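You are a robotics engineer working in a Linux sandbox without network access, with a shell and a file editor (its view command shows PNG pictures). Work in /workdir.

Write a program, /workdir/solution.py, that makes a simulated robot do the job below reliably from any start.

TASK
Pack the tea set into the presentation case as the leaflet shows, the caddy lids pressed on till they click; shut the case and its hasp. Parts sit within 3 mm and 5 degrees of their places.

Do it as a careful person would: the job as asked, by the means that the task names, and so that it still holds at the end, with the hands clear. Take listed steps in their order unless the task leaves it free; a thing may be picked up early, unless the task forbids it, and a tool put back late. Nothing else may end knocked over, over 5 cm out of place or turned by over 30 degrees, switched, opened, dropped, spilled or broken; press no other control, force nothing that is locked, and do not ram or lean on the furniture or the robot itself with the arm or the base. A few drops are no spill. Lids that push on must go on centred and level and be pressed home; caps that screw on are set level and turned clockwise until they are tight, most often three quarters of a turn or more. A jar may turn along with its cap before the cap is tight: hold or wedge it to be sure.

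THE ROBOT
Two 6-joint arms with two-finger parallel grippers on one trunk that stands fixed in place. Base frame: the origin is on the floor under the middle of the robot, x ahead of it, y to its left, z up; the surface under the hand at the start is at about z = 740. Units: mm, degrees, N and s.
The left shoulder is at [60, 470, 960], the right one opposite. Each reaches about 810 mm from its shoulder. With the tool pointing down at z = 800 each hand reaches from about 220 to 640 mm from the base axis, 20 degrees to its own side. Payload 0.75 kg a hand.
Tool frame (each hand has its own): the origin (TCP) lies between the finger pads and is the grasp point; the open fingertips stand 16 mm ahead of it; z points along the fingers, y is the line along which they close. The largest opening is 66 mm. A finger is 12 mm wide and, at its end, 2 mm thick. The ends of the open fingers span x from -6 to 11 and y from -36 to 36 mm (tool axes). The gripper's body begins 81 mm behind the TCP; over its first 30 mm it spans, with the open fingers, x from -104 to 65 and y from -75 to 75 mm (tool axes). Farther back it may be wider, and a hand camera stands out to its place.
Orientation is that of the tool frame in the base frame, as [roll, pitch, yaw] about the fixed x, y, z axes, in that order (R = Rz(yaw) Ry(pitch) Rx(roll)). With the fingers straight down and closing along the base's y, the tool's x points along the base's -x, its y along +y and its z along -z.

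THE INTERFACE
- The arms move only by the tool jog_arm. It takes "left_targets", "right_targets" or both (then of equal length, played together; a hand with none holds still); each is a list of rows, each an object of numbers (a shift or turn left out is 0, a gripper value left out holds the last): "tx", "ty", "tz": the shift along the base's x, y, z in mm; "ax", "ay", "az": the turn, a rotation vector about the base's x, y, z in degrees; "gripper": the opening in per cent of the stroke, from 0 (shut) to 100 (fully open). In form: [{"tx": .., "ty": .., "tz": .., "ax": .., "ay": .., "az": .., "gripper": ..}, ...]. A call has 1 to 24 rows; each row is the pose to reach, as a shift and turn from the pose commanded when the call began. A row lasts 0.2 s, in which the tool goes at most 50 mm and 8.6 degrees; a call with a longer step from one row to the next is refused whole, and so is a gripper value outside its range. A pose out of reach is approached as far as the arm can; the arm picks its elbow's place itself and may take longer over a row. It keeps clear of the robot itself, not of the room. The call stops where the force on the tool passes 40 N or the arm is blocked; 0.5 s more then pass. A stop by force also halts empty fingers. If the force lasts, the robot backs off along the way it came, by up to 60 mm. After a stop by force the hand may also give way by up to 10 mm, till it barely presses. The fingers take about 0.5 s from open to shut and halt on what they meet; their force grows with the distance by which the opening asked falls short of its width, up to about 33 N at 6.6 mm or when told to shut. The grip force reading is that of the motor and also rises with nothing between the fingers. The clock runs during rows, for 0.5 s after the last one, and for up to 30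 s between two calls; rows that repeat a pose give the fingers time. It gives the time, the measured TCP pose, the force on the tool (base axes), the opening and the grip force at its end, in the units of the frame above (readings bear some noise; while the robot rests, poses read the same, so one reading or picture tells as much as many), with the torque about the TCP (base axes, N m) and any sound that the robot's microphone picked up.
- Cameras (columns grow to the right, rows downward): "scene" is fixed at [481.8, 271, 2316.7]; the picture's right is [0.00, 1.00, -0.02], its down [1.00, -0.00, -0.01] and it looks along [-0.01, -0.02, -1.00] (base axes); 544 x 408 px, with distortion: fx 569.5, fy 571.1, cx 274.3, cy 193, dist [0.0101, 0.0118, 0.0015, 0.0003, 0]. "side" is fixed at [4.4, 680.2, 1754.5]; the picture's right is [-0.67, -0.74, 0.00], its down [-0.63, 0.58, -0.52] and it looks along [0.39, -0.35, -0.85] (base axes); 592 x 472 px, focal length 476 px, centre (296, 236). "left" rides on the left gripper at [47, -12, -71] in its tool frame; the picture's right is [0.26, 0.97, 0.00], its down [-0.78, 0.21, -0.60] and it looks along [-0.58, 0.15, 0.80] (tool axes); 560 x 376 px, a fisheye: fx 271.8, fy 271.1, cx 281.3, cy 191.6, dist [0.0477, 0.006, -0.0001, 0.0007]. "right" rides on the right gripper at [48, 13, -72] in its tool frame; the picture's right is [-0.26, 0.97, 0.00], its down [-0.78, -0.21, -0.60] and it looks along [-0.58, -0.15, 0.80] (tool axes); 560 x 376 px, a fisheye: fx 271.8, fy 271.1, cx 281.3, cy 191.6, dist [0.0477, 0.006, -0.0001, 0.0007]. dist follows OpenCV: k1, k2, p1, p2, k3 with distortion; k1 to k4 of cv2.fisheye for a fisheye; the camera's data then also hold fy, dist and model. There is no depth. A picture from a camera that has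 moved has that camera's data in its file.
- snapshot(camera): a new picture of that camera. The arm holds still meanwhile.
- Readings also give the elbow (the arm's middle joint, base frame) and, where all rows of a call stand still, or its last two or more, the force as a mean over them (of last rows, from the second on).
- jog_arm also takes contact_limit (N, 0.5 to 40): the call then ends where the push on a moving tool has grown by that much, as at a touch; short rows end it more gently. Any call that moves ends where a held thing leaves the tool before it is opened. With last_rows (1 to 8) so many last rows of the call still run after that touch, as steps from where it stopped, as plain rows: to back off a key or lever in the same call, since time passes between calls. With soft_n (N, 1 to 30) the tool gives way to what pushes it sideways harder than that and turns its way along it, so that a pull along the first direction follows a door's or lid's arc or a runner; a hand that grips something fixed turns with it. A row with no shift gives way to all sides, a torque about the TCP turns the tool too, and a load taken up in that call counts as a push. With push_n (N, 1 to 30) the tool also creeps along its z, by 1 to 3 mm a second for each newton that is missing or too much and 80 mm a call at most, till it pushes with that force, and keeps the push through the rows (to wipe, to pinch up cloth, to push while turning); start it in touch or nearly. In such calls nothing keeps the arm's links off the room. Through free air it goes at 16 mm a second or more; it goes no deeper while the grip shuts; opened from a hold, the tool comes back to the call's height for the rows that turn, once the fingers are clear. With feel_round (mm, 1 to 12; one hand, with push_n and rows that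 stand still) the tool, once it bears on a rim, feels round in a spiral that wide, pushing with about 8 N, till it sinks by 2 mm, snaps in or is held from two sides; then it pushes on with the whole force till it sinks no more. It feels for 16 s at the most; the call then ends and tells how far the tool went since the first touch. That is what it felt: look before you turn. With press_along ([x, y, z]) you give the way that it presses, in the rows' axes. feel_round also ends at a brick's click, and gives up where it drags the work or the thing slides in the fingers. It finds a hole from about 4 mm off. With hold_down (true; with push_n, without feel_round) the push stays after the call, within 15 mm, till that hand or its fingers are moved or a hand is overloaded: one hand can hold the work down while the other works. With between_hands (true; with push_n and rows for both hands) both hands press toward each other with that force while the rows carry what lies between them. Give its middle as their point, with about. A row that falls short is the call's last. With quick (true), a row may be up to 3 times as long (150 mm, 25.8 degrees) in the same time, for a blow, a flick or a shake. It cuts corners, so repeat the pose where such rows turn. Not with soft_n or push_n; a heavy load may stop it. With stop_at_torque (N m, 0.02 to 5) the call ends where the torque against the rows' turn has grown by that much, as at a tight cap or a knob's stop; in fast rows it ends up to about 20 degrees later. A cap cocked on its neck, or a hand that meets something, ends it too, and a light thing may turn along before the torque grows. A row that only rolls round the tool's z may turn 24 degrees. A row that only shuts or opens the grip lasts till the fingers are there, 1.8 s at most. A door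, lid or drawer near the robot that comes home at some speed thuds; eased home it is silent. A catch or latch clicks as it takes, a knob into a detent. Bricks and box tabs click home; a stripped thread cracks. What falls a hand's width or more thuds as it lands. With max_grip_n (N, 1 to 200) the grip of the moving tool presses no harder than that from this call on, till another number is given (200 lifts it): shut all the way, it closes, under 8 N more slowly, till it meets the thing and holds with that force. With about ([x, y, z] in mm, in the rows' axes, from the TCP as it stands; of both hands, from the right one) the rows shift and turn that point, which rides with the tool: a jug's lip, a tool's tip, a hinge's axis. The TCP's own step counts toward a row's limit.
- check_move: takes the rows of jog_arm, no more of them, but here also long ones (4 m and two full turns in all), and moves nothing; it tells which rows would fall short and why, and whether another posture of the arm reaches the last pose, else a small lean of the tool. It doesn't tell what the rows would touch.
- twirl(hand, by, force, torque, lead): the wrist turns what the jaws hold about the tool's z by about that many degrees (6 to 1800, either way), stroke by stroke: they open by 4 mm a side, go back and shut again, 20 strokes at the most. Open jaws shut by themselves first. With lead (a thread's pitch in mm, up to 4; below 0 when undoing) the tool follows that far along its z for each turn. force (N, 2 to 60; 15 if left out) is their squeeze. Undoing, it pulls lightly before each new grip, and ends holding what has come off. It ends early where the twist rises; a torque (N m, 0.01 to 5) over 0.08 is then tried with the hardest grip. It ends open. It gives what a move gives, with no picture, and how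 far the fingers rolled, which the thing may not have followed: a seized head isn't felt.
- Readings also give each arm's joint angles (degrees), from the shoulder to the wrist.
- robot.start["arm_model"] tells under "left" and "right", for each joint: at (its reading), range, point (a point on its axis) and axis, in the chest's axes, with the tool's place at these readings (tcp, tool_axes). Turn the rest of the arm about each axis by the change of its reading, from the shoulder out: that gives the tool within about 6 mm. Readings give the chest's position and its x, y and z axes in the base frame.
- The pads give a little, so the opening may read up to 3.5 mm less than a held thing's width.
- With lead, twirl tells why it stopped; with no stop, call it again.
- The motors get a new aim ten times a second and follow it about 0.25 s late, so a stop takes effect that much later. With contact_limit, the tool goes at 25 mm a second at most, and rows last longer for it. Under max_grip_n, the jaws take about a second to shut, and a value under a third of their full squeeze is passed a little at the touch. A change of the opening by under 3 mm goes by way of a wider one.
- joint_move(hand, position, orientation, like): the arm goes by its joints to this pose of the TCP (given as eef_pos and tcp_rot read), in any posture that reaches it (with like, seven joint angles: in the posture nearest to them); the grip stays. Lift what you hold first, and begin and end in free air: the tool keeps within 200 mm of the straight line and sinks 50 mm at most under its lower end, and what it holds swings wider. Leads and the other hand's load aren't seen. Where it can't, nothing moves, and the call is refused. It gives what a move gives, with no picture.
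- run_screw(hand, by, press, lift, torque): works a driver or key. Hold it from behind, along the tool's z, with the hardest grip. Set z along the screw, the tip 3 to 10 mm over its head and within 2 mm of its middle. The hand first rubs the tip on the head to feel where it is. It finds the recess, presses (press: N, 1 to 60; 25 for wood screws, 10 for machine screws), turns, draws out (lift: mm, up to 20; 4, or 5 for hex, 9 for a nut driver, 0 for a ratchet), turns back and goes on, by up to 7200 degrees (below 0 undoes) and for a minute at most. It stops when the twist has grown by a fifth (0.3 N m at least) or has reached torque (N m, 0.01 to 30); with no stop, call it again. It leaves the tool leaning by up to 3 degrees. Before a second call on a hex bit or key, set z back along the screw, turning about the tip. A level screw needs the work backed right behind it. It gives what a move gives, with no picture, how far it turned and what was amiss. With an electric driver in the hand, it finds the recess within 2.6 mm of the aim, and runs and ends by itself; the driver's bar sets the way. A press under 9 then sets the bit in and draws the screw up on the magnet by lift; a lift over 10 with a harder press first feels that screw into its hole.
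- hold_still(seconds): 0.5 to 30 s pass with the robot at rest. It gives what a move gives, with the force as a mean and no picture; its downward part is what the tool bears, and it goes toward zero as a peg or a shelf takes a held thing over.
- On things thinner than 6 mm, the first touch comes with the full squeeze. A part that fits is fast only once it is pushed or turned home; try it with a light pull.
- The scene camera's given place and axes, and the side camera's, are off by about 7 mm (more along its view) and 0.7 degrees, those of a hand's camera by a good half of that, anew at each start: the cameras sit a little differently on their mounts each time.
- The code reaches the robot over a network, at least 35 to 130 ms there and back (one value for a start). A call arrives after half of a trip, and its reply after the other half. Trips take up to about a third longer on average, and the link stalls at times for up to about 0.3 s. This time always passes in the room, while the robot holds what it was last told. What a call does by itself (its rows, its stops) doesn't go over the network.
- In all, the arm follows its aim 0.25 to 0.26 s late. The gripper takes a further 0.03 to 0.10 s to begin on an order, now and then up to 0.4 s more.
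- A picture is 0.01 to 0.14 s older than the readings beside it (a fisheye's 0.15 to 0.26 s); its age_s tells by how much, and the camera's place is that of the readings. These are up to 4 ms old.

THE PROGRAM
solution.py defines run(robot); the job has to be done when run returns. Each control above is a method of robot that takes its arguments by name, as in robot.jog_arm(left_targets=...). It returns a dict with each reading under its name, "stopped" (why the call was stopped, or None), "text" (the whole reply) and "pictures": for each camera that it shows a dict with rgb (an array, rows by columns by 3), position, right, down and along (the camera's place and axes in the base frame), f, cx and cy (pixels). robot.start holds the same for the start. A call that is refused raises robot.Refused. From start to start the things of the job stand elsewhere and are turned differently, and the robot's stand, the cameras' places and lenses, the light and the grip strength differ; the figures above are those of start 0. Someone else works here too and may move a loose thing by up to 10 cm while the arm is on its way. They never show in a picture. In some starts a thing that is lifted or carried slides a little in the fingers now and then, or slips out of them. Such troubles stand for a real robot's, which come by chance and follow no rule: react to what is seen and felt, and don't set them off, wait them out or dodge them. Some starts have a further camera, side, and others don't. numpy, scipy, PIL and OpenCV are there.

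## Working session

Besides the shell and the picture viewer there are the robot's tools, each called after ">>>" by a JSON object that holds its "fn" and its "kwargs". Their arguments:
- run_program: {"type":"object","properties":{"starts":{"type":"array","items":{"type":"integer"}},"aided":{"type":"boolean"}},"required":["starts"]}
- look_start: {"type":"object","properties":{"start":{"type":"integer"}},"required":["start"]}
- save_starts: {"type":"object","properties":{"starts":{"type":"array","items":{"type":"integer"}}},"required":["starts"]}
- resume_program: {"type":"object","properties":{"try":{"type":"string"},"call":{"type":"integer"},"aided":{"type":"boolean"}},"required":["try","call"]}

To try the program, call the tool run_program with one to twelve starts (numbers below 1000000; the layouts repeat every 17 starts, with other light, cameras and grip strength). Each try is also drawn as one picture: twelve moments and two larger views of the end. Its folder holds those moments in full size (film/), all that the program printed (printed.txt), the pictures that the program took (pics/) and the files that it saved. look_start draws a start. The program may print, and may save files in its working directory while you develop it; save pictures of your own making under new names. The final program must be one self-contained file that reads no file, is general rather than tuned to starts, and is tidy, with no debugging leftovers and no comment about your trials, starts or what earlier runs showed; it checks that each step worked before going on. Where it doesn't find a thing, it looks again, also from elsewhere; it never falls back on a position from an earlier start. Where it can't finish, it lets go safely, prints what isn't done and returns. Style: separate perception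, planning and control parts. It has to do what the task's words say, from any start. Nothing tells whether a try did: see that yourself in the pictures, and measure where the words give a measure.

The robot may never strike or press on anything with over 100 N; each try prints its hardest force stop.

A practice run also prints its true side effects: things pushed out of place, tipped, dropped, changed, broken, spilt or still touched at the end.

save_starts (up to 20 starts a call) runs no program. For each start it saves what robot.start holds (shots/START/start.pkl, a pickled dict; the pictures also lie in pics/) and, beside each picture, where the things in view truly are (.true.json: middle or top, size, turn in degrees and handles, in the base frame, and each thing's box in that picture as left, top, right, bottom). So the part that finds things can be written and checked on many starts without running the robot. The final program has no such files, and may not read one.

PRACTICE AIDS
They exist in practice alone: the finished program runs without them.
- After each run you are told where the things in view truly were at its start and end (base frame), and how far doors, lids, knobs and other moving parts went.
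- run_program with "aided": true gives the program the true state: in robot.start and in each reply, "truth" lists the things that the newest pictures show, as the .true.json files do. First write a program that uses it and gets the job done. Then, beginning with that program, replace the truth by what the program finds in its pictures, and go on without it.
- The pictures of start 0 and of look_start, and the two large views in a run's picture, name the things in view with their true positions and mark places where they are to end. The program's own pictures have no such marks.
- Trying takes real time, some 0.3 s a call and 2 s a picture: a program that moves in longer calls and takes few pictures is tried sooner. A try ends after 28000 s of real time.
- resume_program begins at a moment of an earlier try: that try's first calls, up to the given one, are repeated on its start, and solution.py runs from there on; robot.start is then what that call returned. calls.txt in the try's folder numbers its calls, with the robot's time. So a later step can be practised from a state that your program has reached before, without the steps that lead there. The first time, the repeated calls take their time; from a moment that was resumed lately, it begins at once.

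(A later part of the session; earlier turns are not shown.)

```bash
cd /workdir; cat src/l_grasp.py src/m_control.py
```

```text
# ======================================================================
# Planning: grasps, and the legs by which a part gets to its place
# ======================================================================

HOVER, OPEN_PLAY, RELEASE_PLAY = 62.0, 14.0, 7.0
RISKY = 4.0
SHARP_FEET = {RED_CADDY: 8.0, GREEN_CADDY: 8.0, RED_LID: 8.0, GREEN_LID: 8.0, POT_LID: 8.0, SAUCER: 6.0, SCOOP: 3.0}


def opening(shape, play):
    return min(shape.width + play, FULL_GAP)


def ring_grasps(shape, leans):
    """The tool's poses in the part's frame, by lean and by azimuth; the fingers close across the part's axis."""
    height, depth = shape.grip
    pad = pose(-vec(PAD_X, 0.0, depth))
    return np.array([[pose([x, 0.0, height], tool_axes(azimuth, lean)) @ pad for x, azimuth in shape.holds] for lean in leans])


def lean_of(poses):
    return np.degrees(np.arccos(np.clip(-poses[..., 2, 2], -1, 1)))


def backed_off(poses, distance):
    """The poses drawn back along their axes; those that lean much are righted on the way, to keep the wrist bent."""
    righting = np.maximum(lean_of(poses) - 42.0, 0.0)[..., None] * min(distance / HOVER, 1.0)
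    turns = small_poses(np.concatenate([0 * poses[..., :3, 2], unit(np.cross(UP, poses[..., :3, 2])) * righting], -1))
    righted = turns @ poses
    righted[..., :3, 3] = poses[..., :3, 3] - distance * righted[..., :3, 2]
    return righted


def facing(shape, T, linkage):
    """The same pose, but a round part is turned about its axis to face the way it leans, or away from the shoulder."""
    if not shape.round:
        return T
    way = -UP if 0.98 > abs(T[2, 2]) else bearing(linkage.azimuth(T[:3, 3]))
    return T @ pose(R=turn_z(heading(way @ T[:3, :3])))


def pose_risks(arm, poses, gap, ground, others, dip):
    """How risky each pose is for taking or leaving a part, coming along the tool's axis; inf where it will not do.

    The fingers may reach so far (dip) into the ground.
    """
    linkage, shape, poses = arm.linkage, poses.shape[:-2], poses.reshape(-1, 4, 4)
    angles, spare = linkage.solve(poses)
    lean = lean_of(poses)
    keep = np.flatnonzero((spare > 1.0) & (lean < 63.0))
    balls = hand_balls(gap)
    tips = balls[:, 2] > 10.0
    depth, room = np.zeros(len(poses)), np.full(len(poses), FAR)
    depth[keep] = np.minimum(arm_room(linkage, poses[keep], balls[tips], ground), 0.0)
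    keep = keep[depth[keep] > -dip]
    for distance, solids, where in ((dip, ground, ~tips), (0.0, others, slice(None)), (18.0, others, slice(None)),
                                    (40.0, others, slice(None)), (HOVER, ground + others, slice(None))):
        if len(keep):
            clear = arm_room(linkage, backed_off(poses[keep], distance), balls[where], solids)
            room[keep] = np.minimum(room[keep], clear + 8.0 * (solids is ground))
            keep = keep[clear > (0.0 if solids is ground else 1.5)]
    merits = (np.minimum(room, 12.0) + 1.5 * depth - 0.12 * lean - 0.002 * lean ** 2 + 0.25 * np.minimum(spare, 22.0)
              - 0.012 * np.abs(angles[:, 5]))
    for T in arm.shunned:
        merits -= 10.0 * are_alike(poses, T)
    risks = np.full(len(poses), np.inf)
    risks[keep] = np.exp(-merits[keep] / 6.0)
    return risks.reshape(shape)


class Target:
    """Where a part is to be set down: on the ground, or at its place in the case."""

    def __init__(self, T, place=None):
        self.T, self.place = T, place
        self.entry, self.sunk = (place.entry, place.sunk) if place else (0.0, 0.0)

    def poses(self, shape, linkage):
        """The target's pose, in each of the turns about the upright that will do."""
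        turns = [0.0, 180.0] if shape is SCOOP else [0.0]
        if shape.round and self.T[2, 2] > 0.5:
            turns = np.arange(0, 360, 15.0) + linkage.azimuth(self.T[:3, 3]) - heading(self.T[:3, 0])
        return np.array([turned_about(self.T, self.T[:3, 3], turn_z(angle)) for angle in turns])


class Leg:
    """One carry: the arm, its grasp, and where the part is set down."""

    def __init__(self, risk, arm, grasp, target):
        self.risk, self.arm, self.grasp, self.target = risk, arm, grasp, target


def safest(legs):
    return min((leg for leg in legs if leg), key=lambda leg: leg.risk, default=None)


class LegPlanner:
    """Finds carries for one part among the others."""

    def __init__(self, rig, part, but=(), case=None):
        """The parts in but are left out, and the case may be taken to stand at another pose."""
        world = rig.world
        self.rig, self.world, self.part, self.shape = rig, world, part, part.shape
        self.ground = world.grounds(case)
        self.obstacles = world.furniture() + world.case_solids(case)[1:] + world.part_solids([part, *but])
        self.others = {arm: self.obstacles + [rig.parked_hand(rig.other(arm))] for arm in rig.arms}
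        self.leans = np.arange(-100, 101, 10) if part.tilt > 35 else np.r_[-55:-44:5, -40:41:10, 45:56:5]
        self.grasps = ring_grasps(self.shape, self.leans)
        self.known = {}

    def can_take(self):
        return any(self.pick_risks(arm, self.part.T).min() < RISKY for arm in self.rig.arms)

    def pick_risks(self, arm, T):
        key = arm, T.tobytes()
            poses = facing(self.shape, T, arm.linkage) @ self.grasps
            self.known[key] = pose_risks(arm, poses, opening(self.shape, OPEN_PLAY), self.ground, self.others[arm], 1.0)

    def place_risks(self, arm, target, grasps):
        """Risks and poses of the tool, for each of the target's turns and each grasp."""
        poses = target.poses(self.shape, arm.linkage)[:, None] @ grasps
        others = [solid for solid in self.others[arm] if solid.distance(apply(solid.to_own, target.T[:3, 3])) > 1.0]
        return pose_risks(arm, poses, opening(self.shape, RELEASE_PLAY), self.ground, others, 5.0), poses

    def arrival_risks(self, arm, target):
        """For each grasp, the risk of the best way to set the part down."""
        key = arm, target
            alike = self.shape.round and target.T[2, 2] > 0.999
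            grasps = self.grasps[:, :1] if alike else self.grasps
            risks = self.place_risks(arm, target, grasps.reshape(-1, 4, 4))[0].min(0).reshape(grasps.shape[:2])
            self.known[key] = risks * (2.0 if target.place else 1.0)

    def leg(self, T, target):
        """The best single carry from the pose T to the target, or None."""
        legs = []
        for arm in self.rig.arms:
            if max(arm.linkage.distance(T[:3, 3]), arm.linkage.distance(target.T[:3, 3])) < 775.0:
                risks = self.pick_risks(arm, T)
                if np.isfinite(risks).any():
                    risks = risks + self.arrival_risks(arm, target) + 0.002 * np.abs(self.leans)[:, None] * (T[2, 2] > 0.8)
                if np.isfinite(risks).any():
                    grasp = facing(self.shape, T, arm.linkage) @ self.grasps[np.unravel_index(risks.argmin(), risks.shape)]
                    legs.append(Leg(risks.min() + 0.04 * self.rig.is_parked(arm), arm, inverse(T) @ grasp, target))
        return safest(legs)

    def free_spots(self, cost, count, keep_out=None):
        """Level spots with room around them, the cheapest first and some way apart."""
        world, radius = self.world, min(self.shape.span, 28.0)
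        points = world.middle + np.stack(np.meshgrid(np.arange(-176, 260, 8.0), np.arange(-520, 520, 12.0), [0.0]), -1).reshape(-1, 3)
        points[:, 2] = world.ground(points)
        ring = Edges.circle(np.zeros(3), radius + 4.0, ANY_CHANGE, 8).point
        around = points[:, None] + ring
        level = np.all(world.ground(around) == points[:, 2:], 1) & world.in_work_area(around).all(1)
        points = points[level & ~world.over_case(points)]
        column = points[:, None] + UP * vec(6, 20, 40, 70)[:, None]
        room = room_of(column, radius, self.obstacles + world.case_solids())
        costs = cost(points) - 2.0 * np.minimum(room, 30.0)
        costs[room < 8.0] = np.inf
        if keep_out is not None:
            costs[keep_out(points, self.shape.span)] = np.inf
        spots = []
        while len(spots) < count and np.isfinite(costs.min()):
            spots.append(points[costs.argmin()])
            costs[np.linalg.norm(points - spots[-1], axis=1) < 55.0] = np.inf
        return spots

    def rests(self, spot, tilt, azimuth):
        """Targets on the ground at the spot, with the part tilted by so much, in the turns that differ."""
        turns = [0.0] if self.shape.round and tilt < 45 else np.arange(0, 180 if self.shape is SCOOP else 360, 45.0)
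        for yaw in turns:
            T = pose(spot, turn_z(azimuth + yaw) @ turn([0.0, tilt, 0.0]))
            if tilt > 45:
                T = shifted(T, (spot - apply(T, self.shape.middle)) * vec(1, 1, 0))
            T = self.world.dropped(self.shape, T)
            points = apply(T, np.vstack(self.shape.hulls))
            low = points[points[:, 2] < spot[2] + 12.0]
            if (np.all(self.world.ground(low) == spot[2]) and self.world.in_work_area(low - vec(8, 0, 0)).all()
                    and room_of(points[None], 0.0, self.obstacles + self.world.case_solids())[0] > 5.0):
                yield Target(T)

    def by_way_of(self, relay, target):
        """The first of two legs, with the risk of both."""
        second = self.leg(relay.T, target)
        first = second and self.leg(self.part.T, relay)
        return first and Leg(first.risk + second.risk + 0.25, first.arm, first.grasp, relay)

    def nearest_linkage(self, T):
        return min((arm.linkage for arm in self.rig.arms), key=lambda linkage: linkage.distance(T[:3, 3]))

    def plan(self, target):
        """The first leg of the best way to the target, straight there or by way of a free spot; or None."""
        best = self.leg(self.part.T, target)
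        ends = [self.nearest_linkage(T).shoulder for T in (self.part.T, target.T)]

        def stretch(points):
            return np.max([np.abs(np.linalg.norm((points - end)[:, :2], axis=1) - 400.0) for end in ends], 0)

        if not best or best.risk > 0.9:
            for number, spot in enumerate(self.free_spots(stretch, 6)):
                best = safest([best] + [self.by_way_of(relay, target) for relay in self.rests(spot, 0.0, 0.0)])
                if best and best.risk < 1.0 + number:
                    break
        return best or self.fetch()

    def way_down(self, arm):
        """A free spot on which the arm can set down the part as it holds it."""
        here, grasp = self.part.T[:3, 3], inverse(arm.hold)[None]
        spots = self.free_spots(lambda points: np.linalg.norm(points - here, axis=1), 8)
        for tilt in (0.0, 18.0, 63.0, 90.0):
            for spot in spots:
                for rest in self.rests(spot, tilt, arm.linkage.azimuth(spot)):
                    if self.place_risks(arm, rest, grasp)[0].min() < 3.0:
                        return rest
        raise Trouble('no spot is found to set down the %s' % self.shape.name)

    def fetch(self, keep_out=None):
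        """A leg that takes the part to where its arm works best, upright if that can be, else lying handily; or None."""
        T, linkage = self.part.T, self.nearest_linkage(self.part.T)
        spots = self.free_spots(lambda points: np.abs(np.linalg.norm((points - linkage.shoulder)[:, :2], axis=1) - 420.0)
                                + 0.2 * np.linalg.norm(points - T[:3, 3], axis=1), 5, keep_out)
        tipped = [18.0] + [tilt for tilt in self.shape.tilts if tilt % 180] if self.part.tilt > 35 else []
        for tilt in [0.0] + tipped:
            best = None
            for spot in spots:
                righted = Target(self.world.dropped(self.shape, pose(spot, turn([0.0, 18.0, 0.0]))))
                best = safest([best] + [self.by_way_of(rest, righted) if tilt > 45 else self.leg(T, rest)
                                        for rest in self.rests(spot, tilt, linkage.azimuth(spot))])
                if best and best.risk < 0.5:
                    break
            if best:
                return best
        return None


def plan_leg(rig, parts, target):
    """One of the parts with its next leg toward the target; or a neighbour that hinders it, with a leg out of the way."""
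    plans = []
    for part in sorted(parts, key=lambda part: norm(part.middle - target.T[:3, 3])):
        leg = LegPlanner(rig, part).plan(target)
        if leg and leg.risk < RISKY:
            return part, leg
        plans += [(part, leg)] if leg else []
    for part in parts:
        if not LegPlanner(rig, part).can_take():
            near = [other for other in rig.world.parts if not other.place and 0.0 < norm(other.middle - part.middle) < 160.0]
            near.sort(key=lambda other: norm(other.middle - part.middle))
            for but in [[other] for other in near] + [near[:count] for count in range(2, len(near) + 1)]:
                leg = LegPlanner(rig, part, but).can_take() and LegPlanner(rig, but[0]).fetch(
                    lambda points, radius: np.linalg.norm(points - part.middle, axis=1) < 150.0)
                if leg:
                    return but[0], leg
    if not plans:
        raise Trouble('no way is found to take the %s' % parts[0].shape.name)
    return min(plans, key=lambda plan: plan[1].risk)


def stop_height(arm, target):
    """How high over its seat the arm's load hangs when it is seated or the fingertips are about to meet the rim."""
    tips = apply(inverse(arm.hold), hand_balls(arm.gap)[:, :3])[:, 2].min()
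    return max(target.sunk + 0.4 - tips, 0.0) if target.sunk or not target.place else 0.0


def way_in(rig, arm, seat, target):
    """The tool's poses that take its load from just over the rim to just under it.

    A part with a sharp foot goes in tipped: its low edge dips past the rim and slides to the wall; then it is righted.
    In a well the low edge leads; a lid that goes over a neck trails it.
    """
    shape, foot = arm.load.shape, apply(seat, arm.hold[:3, 3])
    lowest = stop_height(arm, target) - target.entry

    def posed(way, tilt, shift, height):
        tipped = turned_about(seat, foot, turn(np.cross(UP, way) * (tilt if target.sunk else -tilt)))
        return shifted(tipped, way * shift + UP * (target.entry + max(height, lowest)))

    way = unit(np.cross(seat[:3, 1], UP))
    if target.place and shape in SHARP_FEET:
        tilt, ways = SHARP_FEET[shape], [way, -way]
        balls, solids = hand_balls(arm.gap), rig.world.obstacles([arm.load])
        rooms = [min(arm_room(arm.linkage, [posed(way, tilt, -2.0, 5.0), posed(way, tilt, 2.5, -1.0)],
                              balls[balls[:, 2] < 0.0], solids).min(), 8.0)
                 + way @ bearing(arm.linkage.azimuth(foot)) for way in ways]
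        way = ways[np.argmax(rooms)]
        say('   way', way, np.round(rooms, 1))  #DEV
        if max(rooms) > -1.0:
            return [posed(way, *step) for step in ((tilt, -2.0, 5.5), (tilt, -2.0, -2.0), (tilt, 2.8, -4.0),
                                                   (0.0, 1.5, -5.5), (0.0, 0.0, -7.0))]
    return [posed(way, 0.0, 0.0, 3.0), posed(way, 0.0, 0.0, -7.0)]

# ======================================================================
# Control: moving a soft arm accurately
# ======================================================================

ROW_KEYS = ('tx', 'ty', 'tz', 'ax', 'ay', 'az')
CREEP = (10.0, 4.0)


class Drive:
    """A Kalman filter on how an arm trails its command: by gravity, by a dead band against its motion, and by a drift.

    The commanded pose itself is never read, so a shift of it and a turn about its own axes are estimated too.
    """
    OFFSET, SAG, BAND, DRIFT = (slice(i, i + 6) for i in range(0, 24, 6))
    NOISE, WANDER = vec(0.12, 0.1, 0.12, 0.14, 0.15, 0.2), vec(0.05, 0.14, 0.12, 0.1, 0.1, 0.08)

    def __init__(self, linkage, angles):
        self.linkage = linkage
        self.x = np.r_[np.zeros(6), 0, -0.8, -0.55, -0.4, -0.2, 0, 0.11, 0.68, 0.43, 0.09, 0.12, 0.18, np.zeros(6)]
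        self.P = np.diag(np.r_[np.zeros(6), 0, 0.12, 0.15, 0.6, 0.5, 0, 0.03, 0.08, 0.06, 0.04, 0.04, 0.05, self.WANDER] ** 2)
        self.command = None
        self.restart(angles)

    def restart(self, angles):
        """Guesses the command afresh from where the arm rests."""
        self.command = self.linkage.tool(angles + self.lag(angles, 0.0))
        self.P[self.OFFSET], self.P[:, self.OFFSET] = 0.0, 0.0
        self.P[self.OFFSET, self.OFFSET] = np.diag(vec(3.0, 3.0, 4.0, 0.8, 0.8, 0.4) ** 2)

    def terms(self, angles, lead):
        """The factors of the sags, the dead bands and the drifts in the joints' lags; lead is from -1 to 1."""
        loads = self.linkage.loads(angles)
        return loads, lead * (1 + vec(0, 0.8, 0.3, 0, 0, 0) * (np.abs(loads) - 1)), np.ones_like(loads)

    def lag(self, angles, lead):
        return sum(term * self.x[block] for term, block in zip(self.terms(angles, lead), (self.SAG, self.BAND, self.DRIFT)))

    def wander(self, travel):
        keep = 0.97 * math.exp(-travel / 40.0)
        self.x[self.DRIFT] *= keep
        self.P[self.DRIFT] *= keep
        self.P[:, self.DRIFT] *= keep
        self.P[self.DRIFT, self.DRIFT] += np.diag(self.WANDER ** 2 * (1 - keep ** 2))

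    def _offset(self, step):
        return pose(self.command[:3, 3] + step[:3], self.command[:3, :3] @ turn(step[3:]))

    def learn(self, angles, lead, slid):
        """Takes in where the joints that slid came to rest."""
        aims = self.linkage.solve(np.array([self._offset(step) for step in np.vstack([np.zeros(6), 0.01 * np.eye(6)])]))[0]
        H = np.hstack([(aims[0] - aims[1:]).T / 0.01] + [np.diag(term) for term in self.terms(angles, lead)])[slid]
        surprise = (aims[0] - angles - self.lag(angles, lead))[slid]
        S = H @ self.P @ H.T + np.diag(self.NOISE[slid] ** 2)
        S *= max(1.0, surprise @ np.linalg.solve(S, surprise) / 20.0)
        gain = self.P @ H.T @ np.linalg.inv(S)
        self.x += gain @ surprise
        self.P -= gain @ H @ self.P
        self.command = self._offset(self.x[self.OFFSET])
        self.x[self.OFFSET] = 0.0


class Arm:
    """Takes a tool to true poses."""

    def __init__(self, robot, side, calibration):
        self.robot, self.side, self.calibration = robot, side, calibration
        self.linkage = calibration.linkages[side]
        self.load, self.hold, self.clicked = None, None, False
        self.shunned = []  # poses to which it has failed to get
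        self.take(robot.start)
        self.drive = Drive(self.linkage, self.angles)

    def take(self, reading):
        self.angles = self.linkage.solve(read_pose(reading, self.side))[0]
        self.gap = reading[self.side + '_finger_gap']
        self.force = np.array(reading[self.side + '_force'], float)
        self.calibration.travel(self.side, self.angles)
        self.carry(self.load, self.hold)

    def carry(self, part, hold):
        """From now on the part, if any, rides with the tool, at the pose hold in its frame."""
        self.load, self.hold = part, hold
        if part:
            part.T = self.pose @ hold

    def balls(self, gap=0.0):
        """The hand, with the fingers at least so wide, and its load, as balls in the tool's frame."""
        balls = hand_balls(max(self.gap, gap))
        if self.load:
            points = apply(self.hold, np.vstack(self.load.shape.hulls))
            balls = np.vstack([balls, np.c_[points, np.zeros(len(points))]])
        return balls

    @property
    def pose(self):
        return self.calibration.tool(self.side, self.angles)

    def send(self, commands, **options):
        """Plays commanded poses; gap sets the fingers' opening (mm) from the first row on."""
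        gap = options.pop('gap', None)
        extra = {} if gap is None else {'gripper': float(np.clip(100.0 * gap / FULL_GAP, 0.0, 100.0))}
        commands = [T for a, b in zip([self.drive.command] + commands, commands) for T in between(a, b, 48.0, 8.3)]
        for first in range(0, len(commands), 24):
            chunk, begin = commands[first:first + 24], self.angles
            rows = [dict(zip(ROW_KEYS, difference(T, self.drive.command).tolist()), **extra) for T in chunk]
            try:
                reply = self.robot.jog_arm(**{self.side + '_targets': rows}, **options)
            except self.robot.Refused as refusal:
                raise Trouble('a move was refused: %s' % refusal)
            self.take(reply)
            self.clicked |= any(sound in (reply.get('heard') or '') for sound in ('snap', 'click'))
            self.drive.command = chunk[-1]
            self.drive.wander(norm(self.angles - begin))
            if reply['stopped']:
                self.drive.restart(self.angles)
                break
        if self.load and gap is None and self.gap < self.load.shape.width - 7.0:
            raise Lost(self.load, 'has slipped out of the fingers')
        return reply

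    def follow(self, path, pace=(36.0, 7.0), free=True, rest=1, **options):
        """Moves through true poses. Only a free move, which touches nothing, tells how the joints trail."""
        path = [T for a, b in zip([self.pose] + list(path), path) for T in between(a, b, *pace)]
        goals = self.calibration.angles_for(self.side, np.array(path))[0]
        begin, leads = self.angles, [np.zeros(6)]
        for step in np.diff(np.vstack([begin, goals]), axis=0):
            leads.append(np.clip(leads[-1] + 14.0 * step, -1.0, 1.0))
        aims = np.clip(goals + self.drive.lag(goals, np.array(leads[1:])), *(self.linkage.limits + [0.2, -0.2]).T)
        commands = list(self.linkage.tool(aims))
        reply = self.send(commands + commands[-1:] * rest, **options)
        slid = (np.abs(leads[-1]) > 0.95) & (np.abs(self.angles - begin) > 0.06)
        if free and not reply['stopped'] and slid.any():
            self.drive.learn(self.angles, leads[-1], slid)
        return reply

    def miss(self, T, point=(0.0, 0.0, 0.0)):
        """How far a point of the tool is from where it is with the tool at T."""
        return apply(self.pose, point) - apply(T, point)

    def height_over(self, seat):
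        """How far the load's foot is above where it is with the tool at the seat."""
        return self.miss(seat, self.hold[:3, 3])[2]

    def settle(self, T, tolerance, point=(0.0, 0.0, 0.0), tries=4):
        """Corrects the pose till the point is within the tolerance, or twice that in height."""
        for _ in range(tries):
            if norm(self.miss(T, point) * vec(1, 1, 0.5)) < tolerance:
                break
            self.follow([T], rest=2)
        return norm(self.miss(T, point) * vec(1, 1, 0.5))

    def reach_in(self, goal, clear):
        """Lines up so far clear of a pose and creeps to it along the tool's axis; tells whether it got there."""
        self.settle(backed_off(goal, clear), 1.5)
        self.follow([goal], CREEP, rest=2)
        say('   reached', self.miss(goal))  #DEV
        return norm(self.miss(goal)) < 7.0 and self.settle(goal, 1.6, tries=2) < 3.5

    def descend(self, seat, height, enough):
        """Lowers the load toward a height over its seat, and once more if that is not enough."""
        aim = height
        for _ in range(2):
            self.follow([shifted(seat, UP * aim)], (4.0, 4.0) if self.height_over(seat) < aim + 14.0 else CREEP, free=False, rest=2)
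            say('   lowered', self.miss(seat, self.hold[:3, 3]), 'aim %.1f' % aim)  #DEV
            if self.height_over(seat) < enough:
                break
            aim -= min(self.height_over(seat) - height, 3.5)

    def back_off(self, distance=HOVER):
        self.follow([backed_off(self.pose, min(20.0, distance)), backed_off(self.pose, distance)], (20.0, 6.0), rest=2)

    def set_gap(self, gap, **options):
        return self.send([self.drive.command], gap=gap, **options)
```

```bash
cd /workdir; cat src/n_rig.py src/i_world.py src/j_track.py
```

```text
class Rig:
    """Both arms, with their cameras, in the world."""

    def __init__(self, robot):
        self.robot = robot
        self.calibration = Calibration(robot.start, {side: Linkage(robot.start, side) for side in SIDES})
        self.world = World(self.calibration)
        self.eyes = Eyes(robot, self.world)
        self.arms = [Arm(robot, side, self.calibration) for side in SIDES]

    def other(self, arm):
        return self.arms[arm is self.arms[0]]

    def parking_pose(self, arm):
        y = self.world.middle[1]
        azimuth = arm.linkage.azimuth(vec(330.0, max(y + 380.0, 430.0) if arm.side == 'left' else max(y - 480.0, -470.0), 0.0))
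        return pose(arm.linkage.shoulder + 265.0 * bearing(azimuth), tool_axes(azimuth))

    def parked_hand(self, arm):
        return block(*HAND_BOUNDS, self.parking_pose(arm))

    def solids_for(self, arm, but=()):
        """All that the arm has to keep clear of, the other hand as it is parked included."""
        return self.world.solids(but) + [self.parked_hand(self.other(arm))]

    def admits(self, arm, poses, room):
        """Which of the poses leave so much room to the arm with its hand open, and are like none that it has failed at."""
        good = arm_room(arm.linkage, poses, hand_balls(FULL_GAP), self.solids_for(arm)) > room
        for T in arm.shunned:
            good &= ~are_alike(poses, T)
        return good

    def is_parked(self, arm):
        return norm(arm.miss(self.parking_pose(arm))) < 30.0

    def park(self, arm):
        if not self.is_parked(arm):
            idle = block(*HAND_BOUNDS, self.other(arm).pose)
            self._go(arm, self.parking_pose(arm), self.world.solids([arm.load]) + [idle], None if arm.load else FULL_GAP)

    def park_both(self):
        for arm in self.arms:
            self.park(arm)

    def travel(self, arm, goal, gap=None):
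        """Takes the hand and its load to a pose, after the other one has made way."""
        self.park(self.other(arm))
        self._go(arm, goal, self.solids_for(arm, [arm.load]), gap)

    def _go(self, arm, goal, solids, gap):
        routes = (plan_route(arm.linkage, arm.pose, goal, arm.balls(gap or 0.0), solids, margin) for margin in (20.0, 12.0, 5.0))
        route = next(filter(None, routes), None)
        if not route or arm.follow(route, rest=2, gap=gap)['stopped'] or arm.settle(goal, 12.0, tries=1) > 15.0:
            arm.shunned.append(goal)
            raise Trouble('the %s arm %s' % (arm.side, 'was held up on its way' if route else 'finds no free way'))

    def get_bearings(self):
        """Moves the hands aside and finds the case and the boards; gives the view from above."""
        if not self.world.board_names and not self.world.survey_from_above(self.eyes.overhead(self.robot.start['pictures']['scene'])):
            raise Trouble('the case or a board is not in sight')
        self.park_both()
        return self.eyes.find_landmarks()

    def take_stock(self):
        """Looks for the parts whose places are not known, and takes closer looks at whatever is in doubt."""
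        world = self.world
        world.unknown = []
        views = self.survey(self.busy_points(self.get_bearings()))
        visited = []
        for rounds_left in (3, 2, 1, 0):
            found, doubtful = find_parts(world, views, world.middle[:2] + (-230, -600), world.middle[:2] + (330, 580))
            fresh = [spot for spot in doubtful if all(norm(spot - other) > 25.0 for other in visited)]
            unsure = [part for part in found if rounds_left and any(norm((part.middle - spot)[:2]) < 35.0 for spot in fresh)]
            world.parts += [part for part in found if part not in unsure]
            say('  stock', [(p.shape.name, round(p.merit, 2), p.middle.round(), round(p.tilt)) for p in found if p.merit < 0.7 or len(found) < 4], 'unsure', len(unsure), 'spots', len(fresh), 'missing', [s.name for s in world.missing()])  #DEV
            world.unknown = [spot for spot in doubtful if world.missing()
                             and all(norm((part.middle - spot)[:2]) > 35.0 for part in world.parts)]
            if not world.missing() or not fresh or not rounds_left:
                return
            for spot in fresh[:len(world.missing()) + 1]:
                visited.append(spot)
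                views += self.close_looks(spot)

    def close_looks(self, spot):
        """Up to two close views of a spot, from different sides."""
        options = []
        for arm in self.arms:
            poses = close_viewpoints(arm.linkage, spot + 10.0 * UP)
            eyes = (poses @ self.calibration.mount(arm.side))[:, :3, 3]
            good = self.admits(arm, poses, 14.0) & ~self.world.behind_case(eyes, spot[None], 10.0)[:, 0]
            options += [(arm, T, unit(eye - spot)) for T, eye in zip(poses[good], eyes[good])]
        views = []
        while options and len(views) < 2:
            arm, T, sight = max(options, key=lambda option: option[2][2] - 0.1 * self.is_parked(option[0]))
            options = [option for option in options if angle_between(option[2], sight) > 28.0]
            self.travel(arm, T, FULL_GAP)
            views.append(self.eyes.look(arm))
        return views

    def outlooks(self, arm, points):
        """The poses from which the arm's camera can look down at the table, each with how well it shows each point."""
        poses = viewpoints(arm.linkage)
        poses = poses[self.admits(arm, poses, 25.0)]
        cameras = poses @ self.calibration.mount(arm.side)
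        return poses, np.concatenate([sight_quality(self.world, self.eyes.blank[arm.side], cameras[i:i + 100], points)
                                      for i in range(0, len(poses), 100)])

    def acquaint(self, arm):
        """Takes the view that shows most of the landmarks, to learn the arm's errors."""
        world = self.world
        points = np.vstack([apply(T, world.landmark_outline(name, 900.0 * UP).point[::3] + UP)
                            for name, T in world.landmarks().items()])
        poses, qualities = self.outlooks(arm, points)
        self.travel(arm, poses[np.sqrt(qualities).sum(1).argmax()], FULL_GAP)
        return self.eyes.look(arm)

    def survey(self, points, most=16):
        """Takes views till each point has been shown well twice; gives the views."""
        options = [(arm, T, quality) for arm in self.arms for T, quality in zip(*self.outlooks(arm, points))]
        qualities = np.array([option[2] for option in options])
        places = np.array([option[1][:3, 3] for option in options])
        chosen, need, enough = [], np.full(len(points), 2.0), max(0.03 * len(points), 1.5)
        while len(chosen) < most:
            gains = np.minimum(qualities, need) @ np.minimum(need, 1.5)
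            if gains.max() < enough:
                break
            best = gains.argmax()
            chosen.append(options[best][:2])
            need = np.maximum(need - qualities[best], 0.0)
            nearby = np.linalg.norm(places - places[best], axis=1) < 90.0
            qualities[nearby] *= np.where(qualities[best] > 0.2, 0.2, 1.0)
        views = []
        for arm in sorted(self.arms, key=self.is_parked):
            poses = [T for owner, T in chosen if owner is arm]
            if not self.world.parts:
                views.append(self.acquaint(arm))
            while poses:
                nearest = np.argmin([norm((arm.linkage.solve(T)[0] - arm.angles) * vec(2, 2, 2, 1, 1, 0.5)) for T in poses])
                T = poses.pop(nearest)
                if self.admits(arm, T[None], 12.0)[0]:
                    self.travel(arm, T, FULL_GAP)
                    views.append(self.eyes.look(arm))
        for view in views:
            self.eyes.relocate(view)
        return views

    def busy_points(self, view):
        """Points of the work area in which an overhead view shows neither bare ground nor a known part."""
        chart, world = Chart(view, TABLE_Z + 15.0), self.world
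        known = np.zeros_like(view.hidden)
        for hull in world.covers():
            paint_hull(known, view, hull)
        busy = ~among(chart.labels, (TABLE, BOARD)) & (sample(grown(known, 2), view.project(chart.points)) == 0)
        busy = cv2.dilate(cv2.morphologyEx(np.uint8(busy), cv2.MORPH_OPEN, np.ones((3, 3))), np.ones((5, 5)))
        points = chart.points[::5, ::5][busy[::5, ::5] > 0]
        points = points[world.in_work_area(points) & ~world.over_case(points, 15.0)]
        in_case = apply(world.case, [(x, y, INSERT_TOP) for x in range(-140, 141, 35) for y in range(-80, 81, 40)])
        return np.vstack([points, in_case]) if world.parts else points

# ======================================================================
# Perception: what stands where
# ======================================================================

class Solid:
    """An obstacle: a distance function in the frame T, and points that enclose it."""

    def __init__(self, T, distance, points):
        self.to_own, self.distance = inverse(T), distance
        points = apply(T, points)
        self.low, self.high = points.min(0), points.max(0)


def block(low, high, T=np.eye(4)):
    low, high = vec(*low), vec(*high)
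    return Solid(T, lambda points: box_distance(points, low, high), box_points(low, high))


def leaning_board(corners):
    """The leaflet as an obstacle: it stands on the near side of its outline and leans back."""
    along = np.roll(corners, -1, 0) - corners
    normals = unit(np.cross(along, UP))
    normals *= np.sign(np.sum(normals * (corners - corners.mean(0)), 1))[:, None]
    normals[:, 2] = 0.3 * np.maximum(-normals[:, 0], 0.0)
    offsets = np.sum(normals * corners, 1) + 10.0
    return Solid(pose(), lambda points: np.max(points @ normals.T - offsets, -1),
                 np.vstack([corners - 20.0, corners + vec(20, 20, 320)]))


class World:
    """The case, the boards, the leaflet and the parts, as far as they have been seen."""

    def __init__(self, calibration):
        self.calibration = calibration
        self.board_names, self.leaflet, self.parts, self.unknown = [], None, [], []
        self.lid_angle, self.lid_touched, self.hasp_shut = LID_OPEN, False, False

    @property
    def case(self):
        return self.calibration.landmark('case')

    @property
    def lid(self):
        return self.case @ lid_pose(self.lid_angle)

    @property
    def boards(self):
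        return [self.calibration.landmark(name) for name in self.board_names]

    @property
    def middle(self):
        """The point between the boards, by which the table and what surrounds it are placed."""
        return np.mean([T[:3, 3] for T in self.boards], 0)

    def landmarks(self):
        return {name: self.calibration.landmark(name) for name in ['case'] + self.board_names}

    def behind_case(self, eye, points, margin=0.0):
        """Whether the lid, or for points beside it the case's lower half, stands in the line of sight."""
        return crosses_box(self.lid, LID_BOX, eye, points, margin) | (
            crosses_box(self.case, CASE_BOX, eye, points, margin) & ~self.over_case(points, 1.0))

    def landmark_outline(self, name, eye):
        """The edges of a landmark, in its own frame, that the case leaves in sight."""
        if name == 'case' and not self.lid_angle:
            return shut_case_outline(eye)
        edges = (case_outline if name == 'case' else board_outline)(eye)
        T = self.calibration.landmark(name)
        return edges[~self.behind_case(apply(T, eye), apply(T, edges.point), 2.5)]

    def survey_from_above(self, view):
        """Finds the case, the boards and the leaflet afresh in an overhead view."""
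        yaws, lid_angles = np.arange(0, 360, 8), [LID_OPEN]
        if self.lid_touched:
            yaws, lid_angles = heading(self.case[:3, 0]) + np.arange(-32, 33, 8), [0.0, 45.0, 60.0, 75.0, 88.0, LID_OPEN]
        seen, boards = spot_case(view, yaws, lid_angles), spot_boards(view)
        if not seen or len(boards) < 2:
            return False
        case, self.lid_angle = seen
        before, self.board_names = self.landmarks() if self.board_names else {}, ['left board', 'right board']
        for name, T in zip(['case'] + self.board_names, [case] + boards):
            self.calibration.set_landmark(name, T)
        self.follow(before)
        self.update_leaflet(view)
        return True

    def update_leaflet(self, view):
        """Takes the leaflet's outline from an overhead view, unless that shows less of it than an earlier one."""
        def area(corners):
            return 0.0 if corners is None else cv2.contourArea(np.float32(corners[:, :2]))

        corners = spot_leaflet(view)
        if area(corners) > 0.9 * area(self.leaflet):
            self.leaflet = corners

    def in_work_area(self, points):
        offset = points - self.middle
        inside = (offset[..., 0] > -TABLE_NEAR - 3) & (offset[..., 0] < 400) & (offset[..., 1] > -595) & (offset[..., 1] < 575)
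        if self.leaflet is not None:
            inside &= leaning_board(self.leaflet).distance(points) > 0
        return inside

    def over_case(self, points, margin=0.0):
        return np.all(np.abs(apply(inverse(self.case), points)[..., :2]) < CASE_HALF + margin, -1)

    def ground(self, points):
        """The height of what lies under the points: the table, a board or the case's insert."""
        height = np.full(np.shape(points)[:-1], TABLE_Z)
        for T in self.boards:
            height[np.all(np.abs(apply(inverse(T), points)[..., :2]) < BOARD_HALF, -1)] += BOARD_THICK
        return np.where(self.over_case(points), TABLE_Z + INSERT_TOP, height)

    def dropped(self, shape, T):
        """The pose at which the shape, lowered straight, meets the ground."""
        points = apply(T, shape.body)
        return shifted(T, UP * np.max(self.ground(points) - points[:, 2]))

    def follow(self, before):
        """Parts go along with the landmark that bears them; before has the landmarks' earlier poses."""
        for name, T in before.items():
            change, half = self.calibration.landmark(name) @ inverse(T), CASE_HALF if name == 'case' else BOARD_HALF
            for part in self.parts:
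                if np.all(np.abs(apply(inverse(T), part.middle)[:2]) < half):
                    part.T = change @ part.T

    def packed(self, place):
        return next((part for part in self.parts if part.place is place), None)

    def beneath(self, place):
        """The packed parts on which the one at this place stands."""
        return [self.packed(place.base)] + self.beneath(place.base) if place and place.base else []

    def target_at(self, place):
        """The target at a place; where the part stands on another, it goes halfway toward that one's middle."""
        T = self.case @ place.T
        if place.base:
            off = apply(self.packed(place.base).T, UP * place.base.shape.height) - T[:3, 3]
            T = shifted(T, off * vec(1, 1, 0) * (1.0 if place.shape in CADDY_LIDS else 0.5))
        return Target(T, place)

    def is_seated(self, part, place, leeway=0.0):
        """Whether the part is seen to sit at the place, both in the case and on the part that bears it."""
        goal, shape = self.case @ place.T, part.shape
        aside = norm((part.middle - goal[:3, 3])[:2])
        astride = max([0.0] + [norm((part.middle - base.middle)[:2]) for base in self.beneath(place)])
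        raised = apply(part.T, shape.body[shape.body[:, 2] == 0.0])[:, 2].max() - goal[2, 3]
        turned = 0.0 if shape.round else abs(wrap(2 * (heading(part.T[:3, 0]) - heading(goal[:3, 0])))) / 2
        say('   judged', part.middle - apply(goal, shape.middle), 'tilt %.1f turned %.1f aside %.1f raised %.1f astride %.1f' % (part.tilt, turned, aside, raised, astride))  #DEV
        return max(aside - (2.2 if place.base else 3.6), astride - 3.2, raised - 5.0, part.tilt - 5.0, turned - 3.5) < leeway

    def missing(self):
        """The shape of each part of the set that has not been found."""
        return [shape for shape, count in TEA_SET.items()
                for _ in range(count - sum(part.shape is shape for part in self.parts))]

    def case_hulls(self):
        return [apply(self.case, box_points(*CASE_BOX, 6)), apply(self.lid, box_points(*LID_BOX, 6))]

    def covers(self):
        """Convex things that may hide the landmarks."""
        return [hull for part in self.parts for hull in part.hulls()]

    def case_solids(self, T=None):
        """The case's lower half and its lid, as it stands or at the pose T."""
        T = self.case if T is None else T
        return [Solid(T, case_distance, box_points(*CASE_BOX)),
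                Solid(T @ lid_pose(self.lid_angle), lid_distance, np.vstack([box_points(*LID_BOX), box_points(*HASP_BOX)]))]

    def part_solids(self, but=()):
        return [Solid(part.T, part.shape.distance, np.vstack(part.shape.hulls)) for part in self.parts if part not in but] + [
            block(spot - vec(28, 28, 7), spot + vec(28, 28, 52)) for spot in self.unknown]

    def grounds(self, case=None):
        """What parts stand on: the table, the boards and the case's lower half."""
        return [block((self.middle[0] - TABLE_NEAR - 15, -1500, 0), (1500, 1500, TABLE_Z)), self.case_solids(case)[0]] + [
            Solid(T, board_distance, box_points(vec(*-BOARD_HALF, 0), vec(*BOARD_HALF, BOARD_THICK))) for T in self.boards]

    def furniture(self):
        """The robot's stand, the wall shelf and the linen at the table's right end, and the leaflet."""
        x, y = self.middle[:2]
        solids = [block((-300, -700, 0), (176, 700, 872)), block((x - 325, -1500, 1257), (1500, y - 649, 2000)),
                  block((x - 200, -1500, 0), (1500, y - 600, TABLE_Z + 35))]
        return solids + ([] if self.leaflet is None else [leaning_board(self.leaflet)])

    def obstacles(self, but=()):
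        return self.furniture() + self.case_solids()[1:] + self.part_solids(but)

    def solids(self, but=()):
        return self.grounds() + self.obstacles(but)

    def hidden_at(self, view, point, but=()):
        """The pixels in which something may hide a part at the point."""
        mask = np.zeros_like(view.hidden)
        case, lid = self.case_hulls()
        if not self.over_case(point, 10.0):
            ahead = point + np.linspace(0, 1, 40)[:, None] * (view.eye - point)
            for solid, hull in zip(self.case_solids(), (case, lid)):
                if solid.distance(apply(solid.to_own, ahead)).min() < 30.0 and self.behind(view, point, solid):
                    paint_hull(mask, view, hull)
        sight = unit(point - view.eye)
        for part in self.parts:
            offset = part.middle - point
            if part not in but and offset @ sight < -5.0 and norm(np.cross(offset, sight)) < 100.0:
                for hull in part.hulls():
                    paint_hull(mask, view, hull)
        return grown(mask, 2) | view.hidden

    @staticmethod
    def behind(view, point, solid):
        """Whether the way from the point to the camera leads toward the solid."""
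        here, nearer = solid.distance(apply(solid.to_own, [point, point + 20.0 * unit(view.eye - point)]))
        return nearer < here + 3.0


# ======================================================================
# Perception: a known part in one close view
# ======================================================================

def disc(reach, step):
    """Level shifts up to the reach."""
    axis = np.arange(-(reach // step), reach // step + 1) * step
    shifts = np.stack(np.meshgrid(axis, axis, [0.0]), -1).reshape(-1, 3)
    return shifts[np.linalg.norm(shifts, axis=1) <= reach]


def trimmed(part, sights):
    """The part; the teapot turned a little, till its spout and its handle cover what is least tinted in the pictures."""
    def merit(angle):
        total, T = -0.17 * abs(angle), part.T @ pose(R=turn_z(angle))
        for view, hidden in sights:
            edges = TEAPOT.tubes(apply(inverse(T), view.eye)).placed(T)
            uv = view.project(edges.point + vec(-1.2, 1.2)[:, None, None] * edges.outward)
            level = np.log(sample(view.image, uv) + 3)
            inner, outer = np.minimum(np.linalg.norm(level[..., ::2] - level[..., 1:2], axis=-1), 0.45)
            total += (outer - inner) @ (sample(hidden, uv, 1, cv2.INTER_NEAREST) == 0).all(0)
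        return total

    if part.shape is TEAPOT:
        part.T = part.T @ pose(R=turn_z(max(range(-20, 21), key=merit)))
    return part


def see_again(world, view, part, reach=14.0):
    """The part as the view shows it, within reach of where it was and resting as it did."""
    shape, shifts = part.shape, disc(reach, 1.5)
    sights = [(view, world.hidden_at(view, part.middle, [part]))]
    turns = [0.0] if shape is not SCOOP and abs(part.T[2, 2]) > 0.9 else [0.0, -9.0, 9.0]
    prior = spread(8, 8, 0.7, 0.02, 0.02, 10) if abs(part.T[2, 2]) > 0.9999 else LYING_TILTED
    starts = [(part.T, prior)]
    for angle in turns:
        T = turned_about(part.T, part.middle, turn_z(angle))
        starts.append((shifted(T, shifts[contrast(shape.core, T, sights, shifts).argmax()]), prior))
    return trimmed(best_rest(shape, starts, sights), sights)


def see_packed(world, views, part, place):
    """The part as the views show it at its place, or caught on the way there."""
    top = apply(part.T, UP * part.shape.height)
    sights = [(view, world.hidden_at(view, top, [part] + world.beneath(place))) for view in views]
    shifts, best = disc(6.0, 1.5), Part(part.shape, part.T)
    for lift in np.linspace(0.0, place.entry, 2 + int(place.entry / 9.0)):
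        shape, T = Sunk(part.shape, UP, place.sunk + 1.0 - lift if place.sunk else -1.0), shifted(part.T, UP * lift)
        T = shifted(T, shifts[contrast(shape, T, sights, shifts).argmax()] * (lift > 0))
        seen = best_rest(shape, [(T, spread(4, 4, 3, 5, 5, 6))], sights)
        if seen.merit > best.merit + 0.04:
            best = Part(part.shape, seen.T, seen.merit)
    return trimmed(best, sights)


def see_in_hand(view, tool, shape, hold):
    """The part as the view shows it between the fingers; hold is the pose that it should have in the tool's frame."""
    T, sights = tool @ hold, [(view, view.hidden)]
    pad = apply(T, UP * shape.grip[0])
    at_pad = np.kron(np.eye(2), tool[:3, :3].T)
    at_pad[:3, 3:] = tool[:3, :3].T @ np.radians(np.cross(np.eye(3), pad - T[:3, 3])).T
    prior = at_pad.T @ spread(2, 0.6, 2, 2, 5, 3) @ at_pad
    best = Part(shape, T, 0.4)
    for shift, reaches in ((0.0, ()), (2.0, ()), (-2.0, ()), (0.0, (14, 10))):
        fit = refine(shape.outline, sights, shifted(T, shift * T[:3, 2]), prior, reaches + (6, 4, 3, 2), T)
        if fit.support > best.merit + 0.02 * (abs(shift) + len(reaches)):
            best = Part(shape, fit.T, fit.support)
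    shifts, least = disc(9.0, 1.5)[:, [0, 2, 1]] @ tool[:3, :3].T, best.merit + 0.15
    for angle in sorted(range(-84, 85, 12), key=abs):
        if best.merit > SURE:
            break
        start = turned_about(T, pad, turn(angle * tool[:3, 1]))
        start = shifted(start, shifts[contrast(shape, start, sights, shifts).argmax()])
        fit = refine(shape.outline, sights, start, prior, (9, 6, 4, 3, 2))
        if fit.support > max(best.merit, least):
            best = Part(shape, fit.T, fit.support)
    return trimmed(best, sights)


def see_hasp(world, view):
    """The hasp's angle as the view shows it, and its shift from where it should be; or None."""
    brass = np.uint8((view.image @ np.float32(YELLOWER) > 0.2 * view.image[..., 1] + 2.0) & (view.hidden == 0))
    contours = cv2.findContours(brass, cv2.RETR_EXTERNAL, cv2.CHAIN_APPROX_SIMPLE)[0]
    patches = [np.float32(cv2.convexHull(contour)[:, 0]) for contour in contours if cv2.contourArea(contour) > 300]
    best = (0.5, None)
    for angle in range(-40, 91, 2):
        corners = apply(world.case @ hasp_pose(world.lid_angle, angle), HASP_PLATE)
        plate, middle = np.float32(view.project(corners)), corners.mean(0)
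        for patch in patches:
            here, there = centroid(plate), centroid(patch)
            shift = (view.rays(there) - view.rays(here)) * norm(middle - view.eye)
            common = cv2.intersectConvexConvex(plate + np.float32(there - here), patch)[0]
            merit = common / (cv2.contourArea(plate) + cv2.contourArea(patch) - common) - 0.02 * norm(shift)
            if merit > best[0]:
                best = (merit, (angle, shift))
    say('   hasp', best)  #DEV
    return best[1]


def centroid(polygon):
    moments = cv2.moments(polygon)
    return vec(moments['m10'], moments['m01']) / (moments['m00'] + 1e-9)
```

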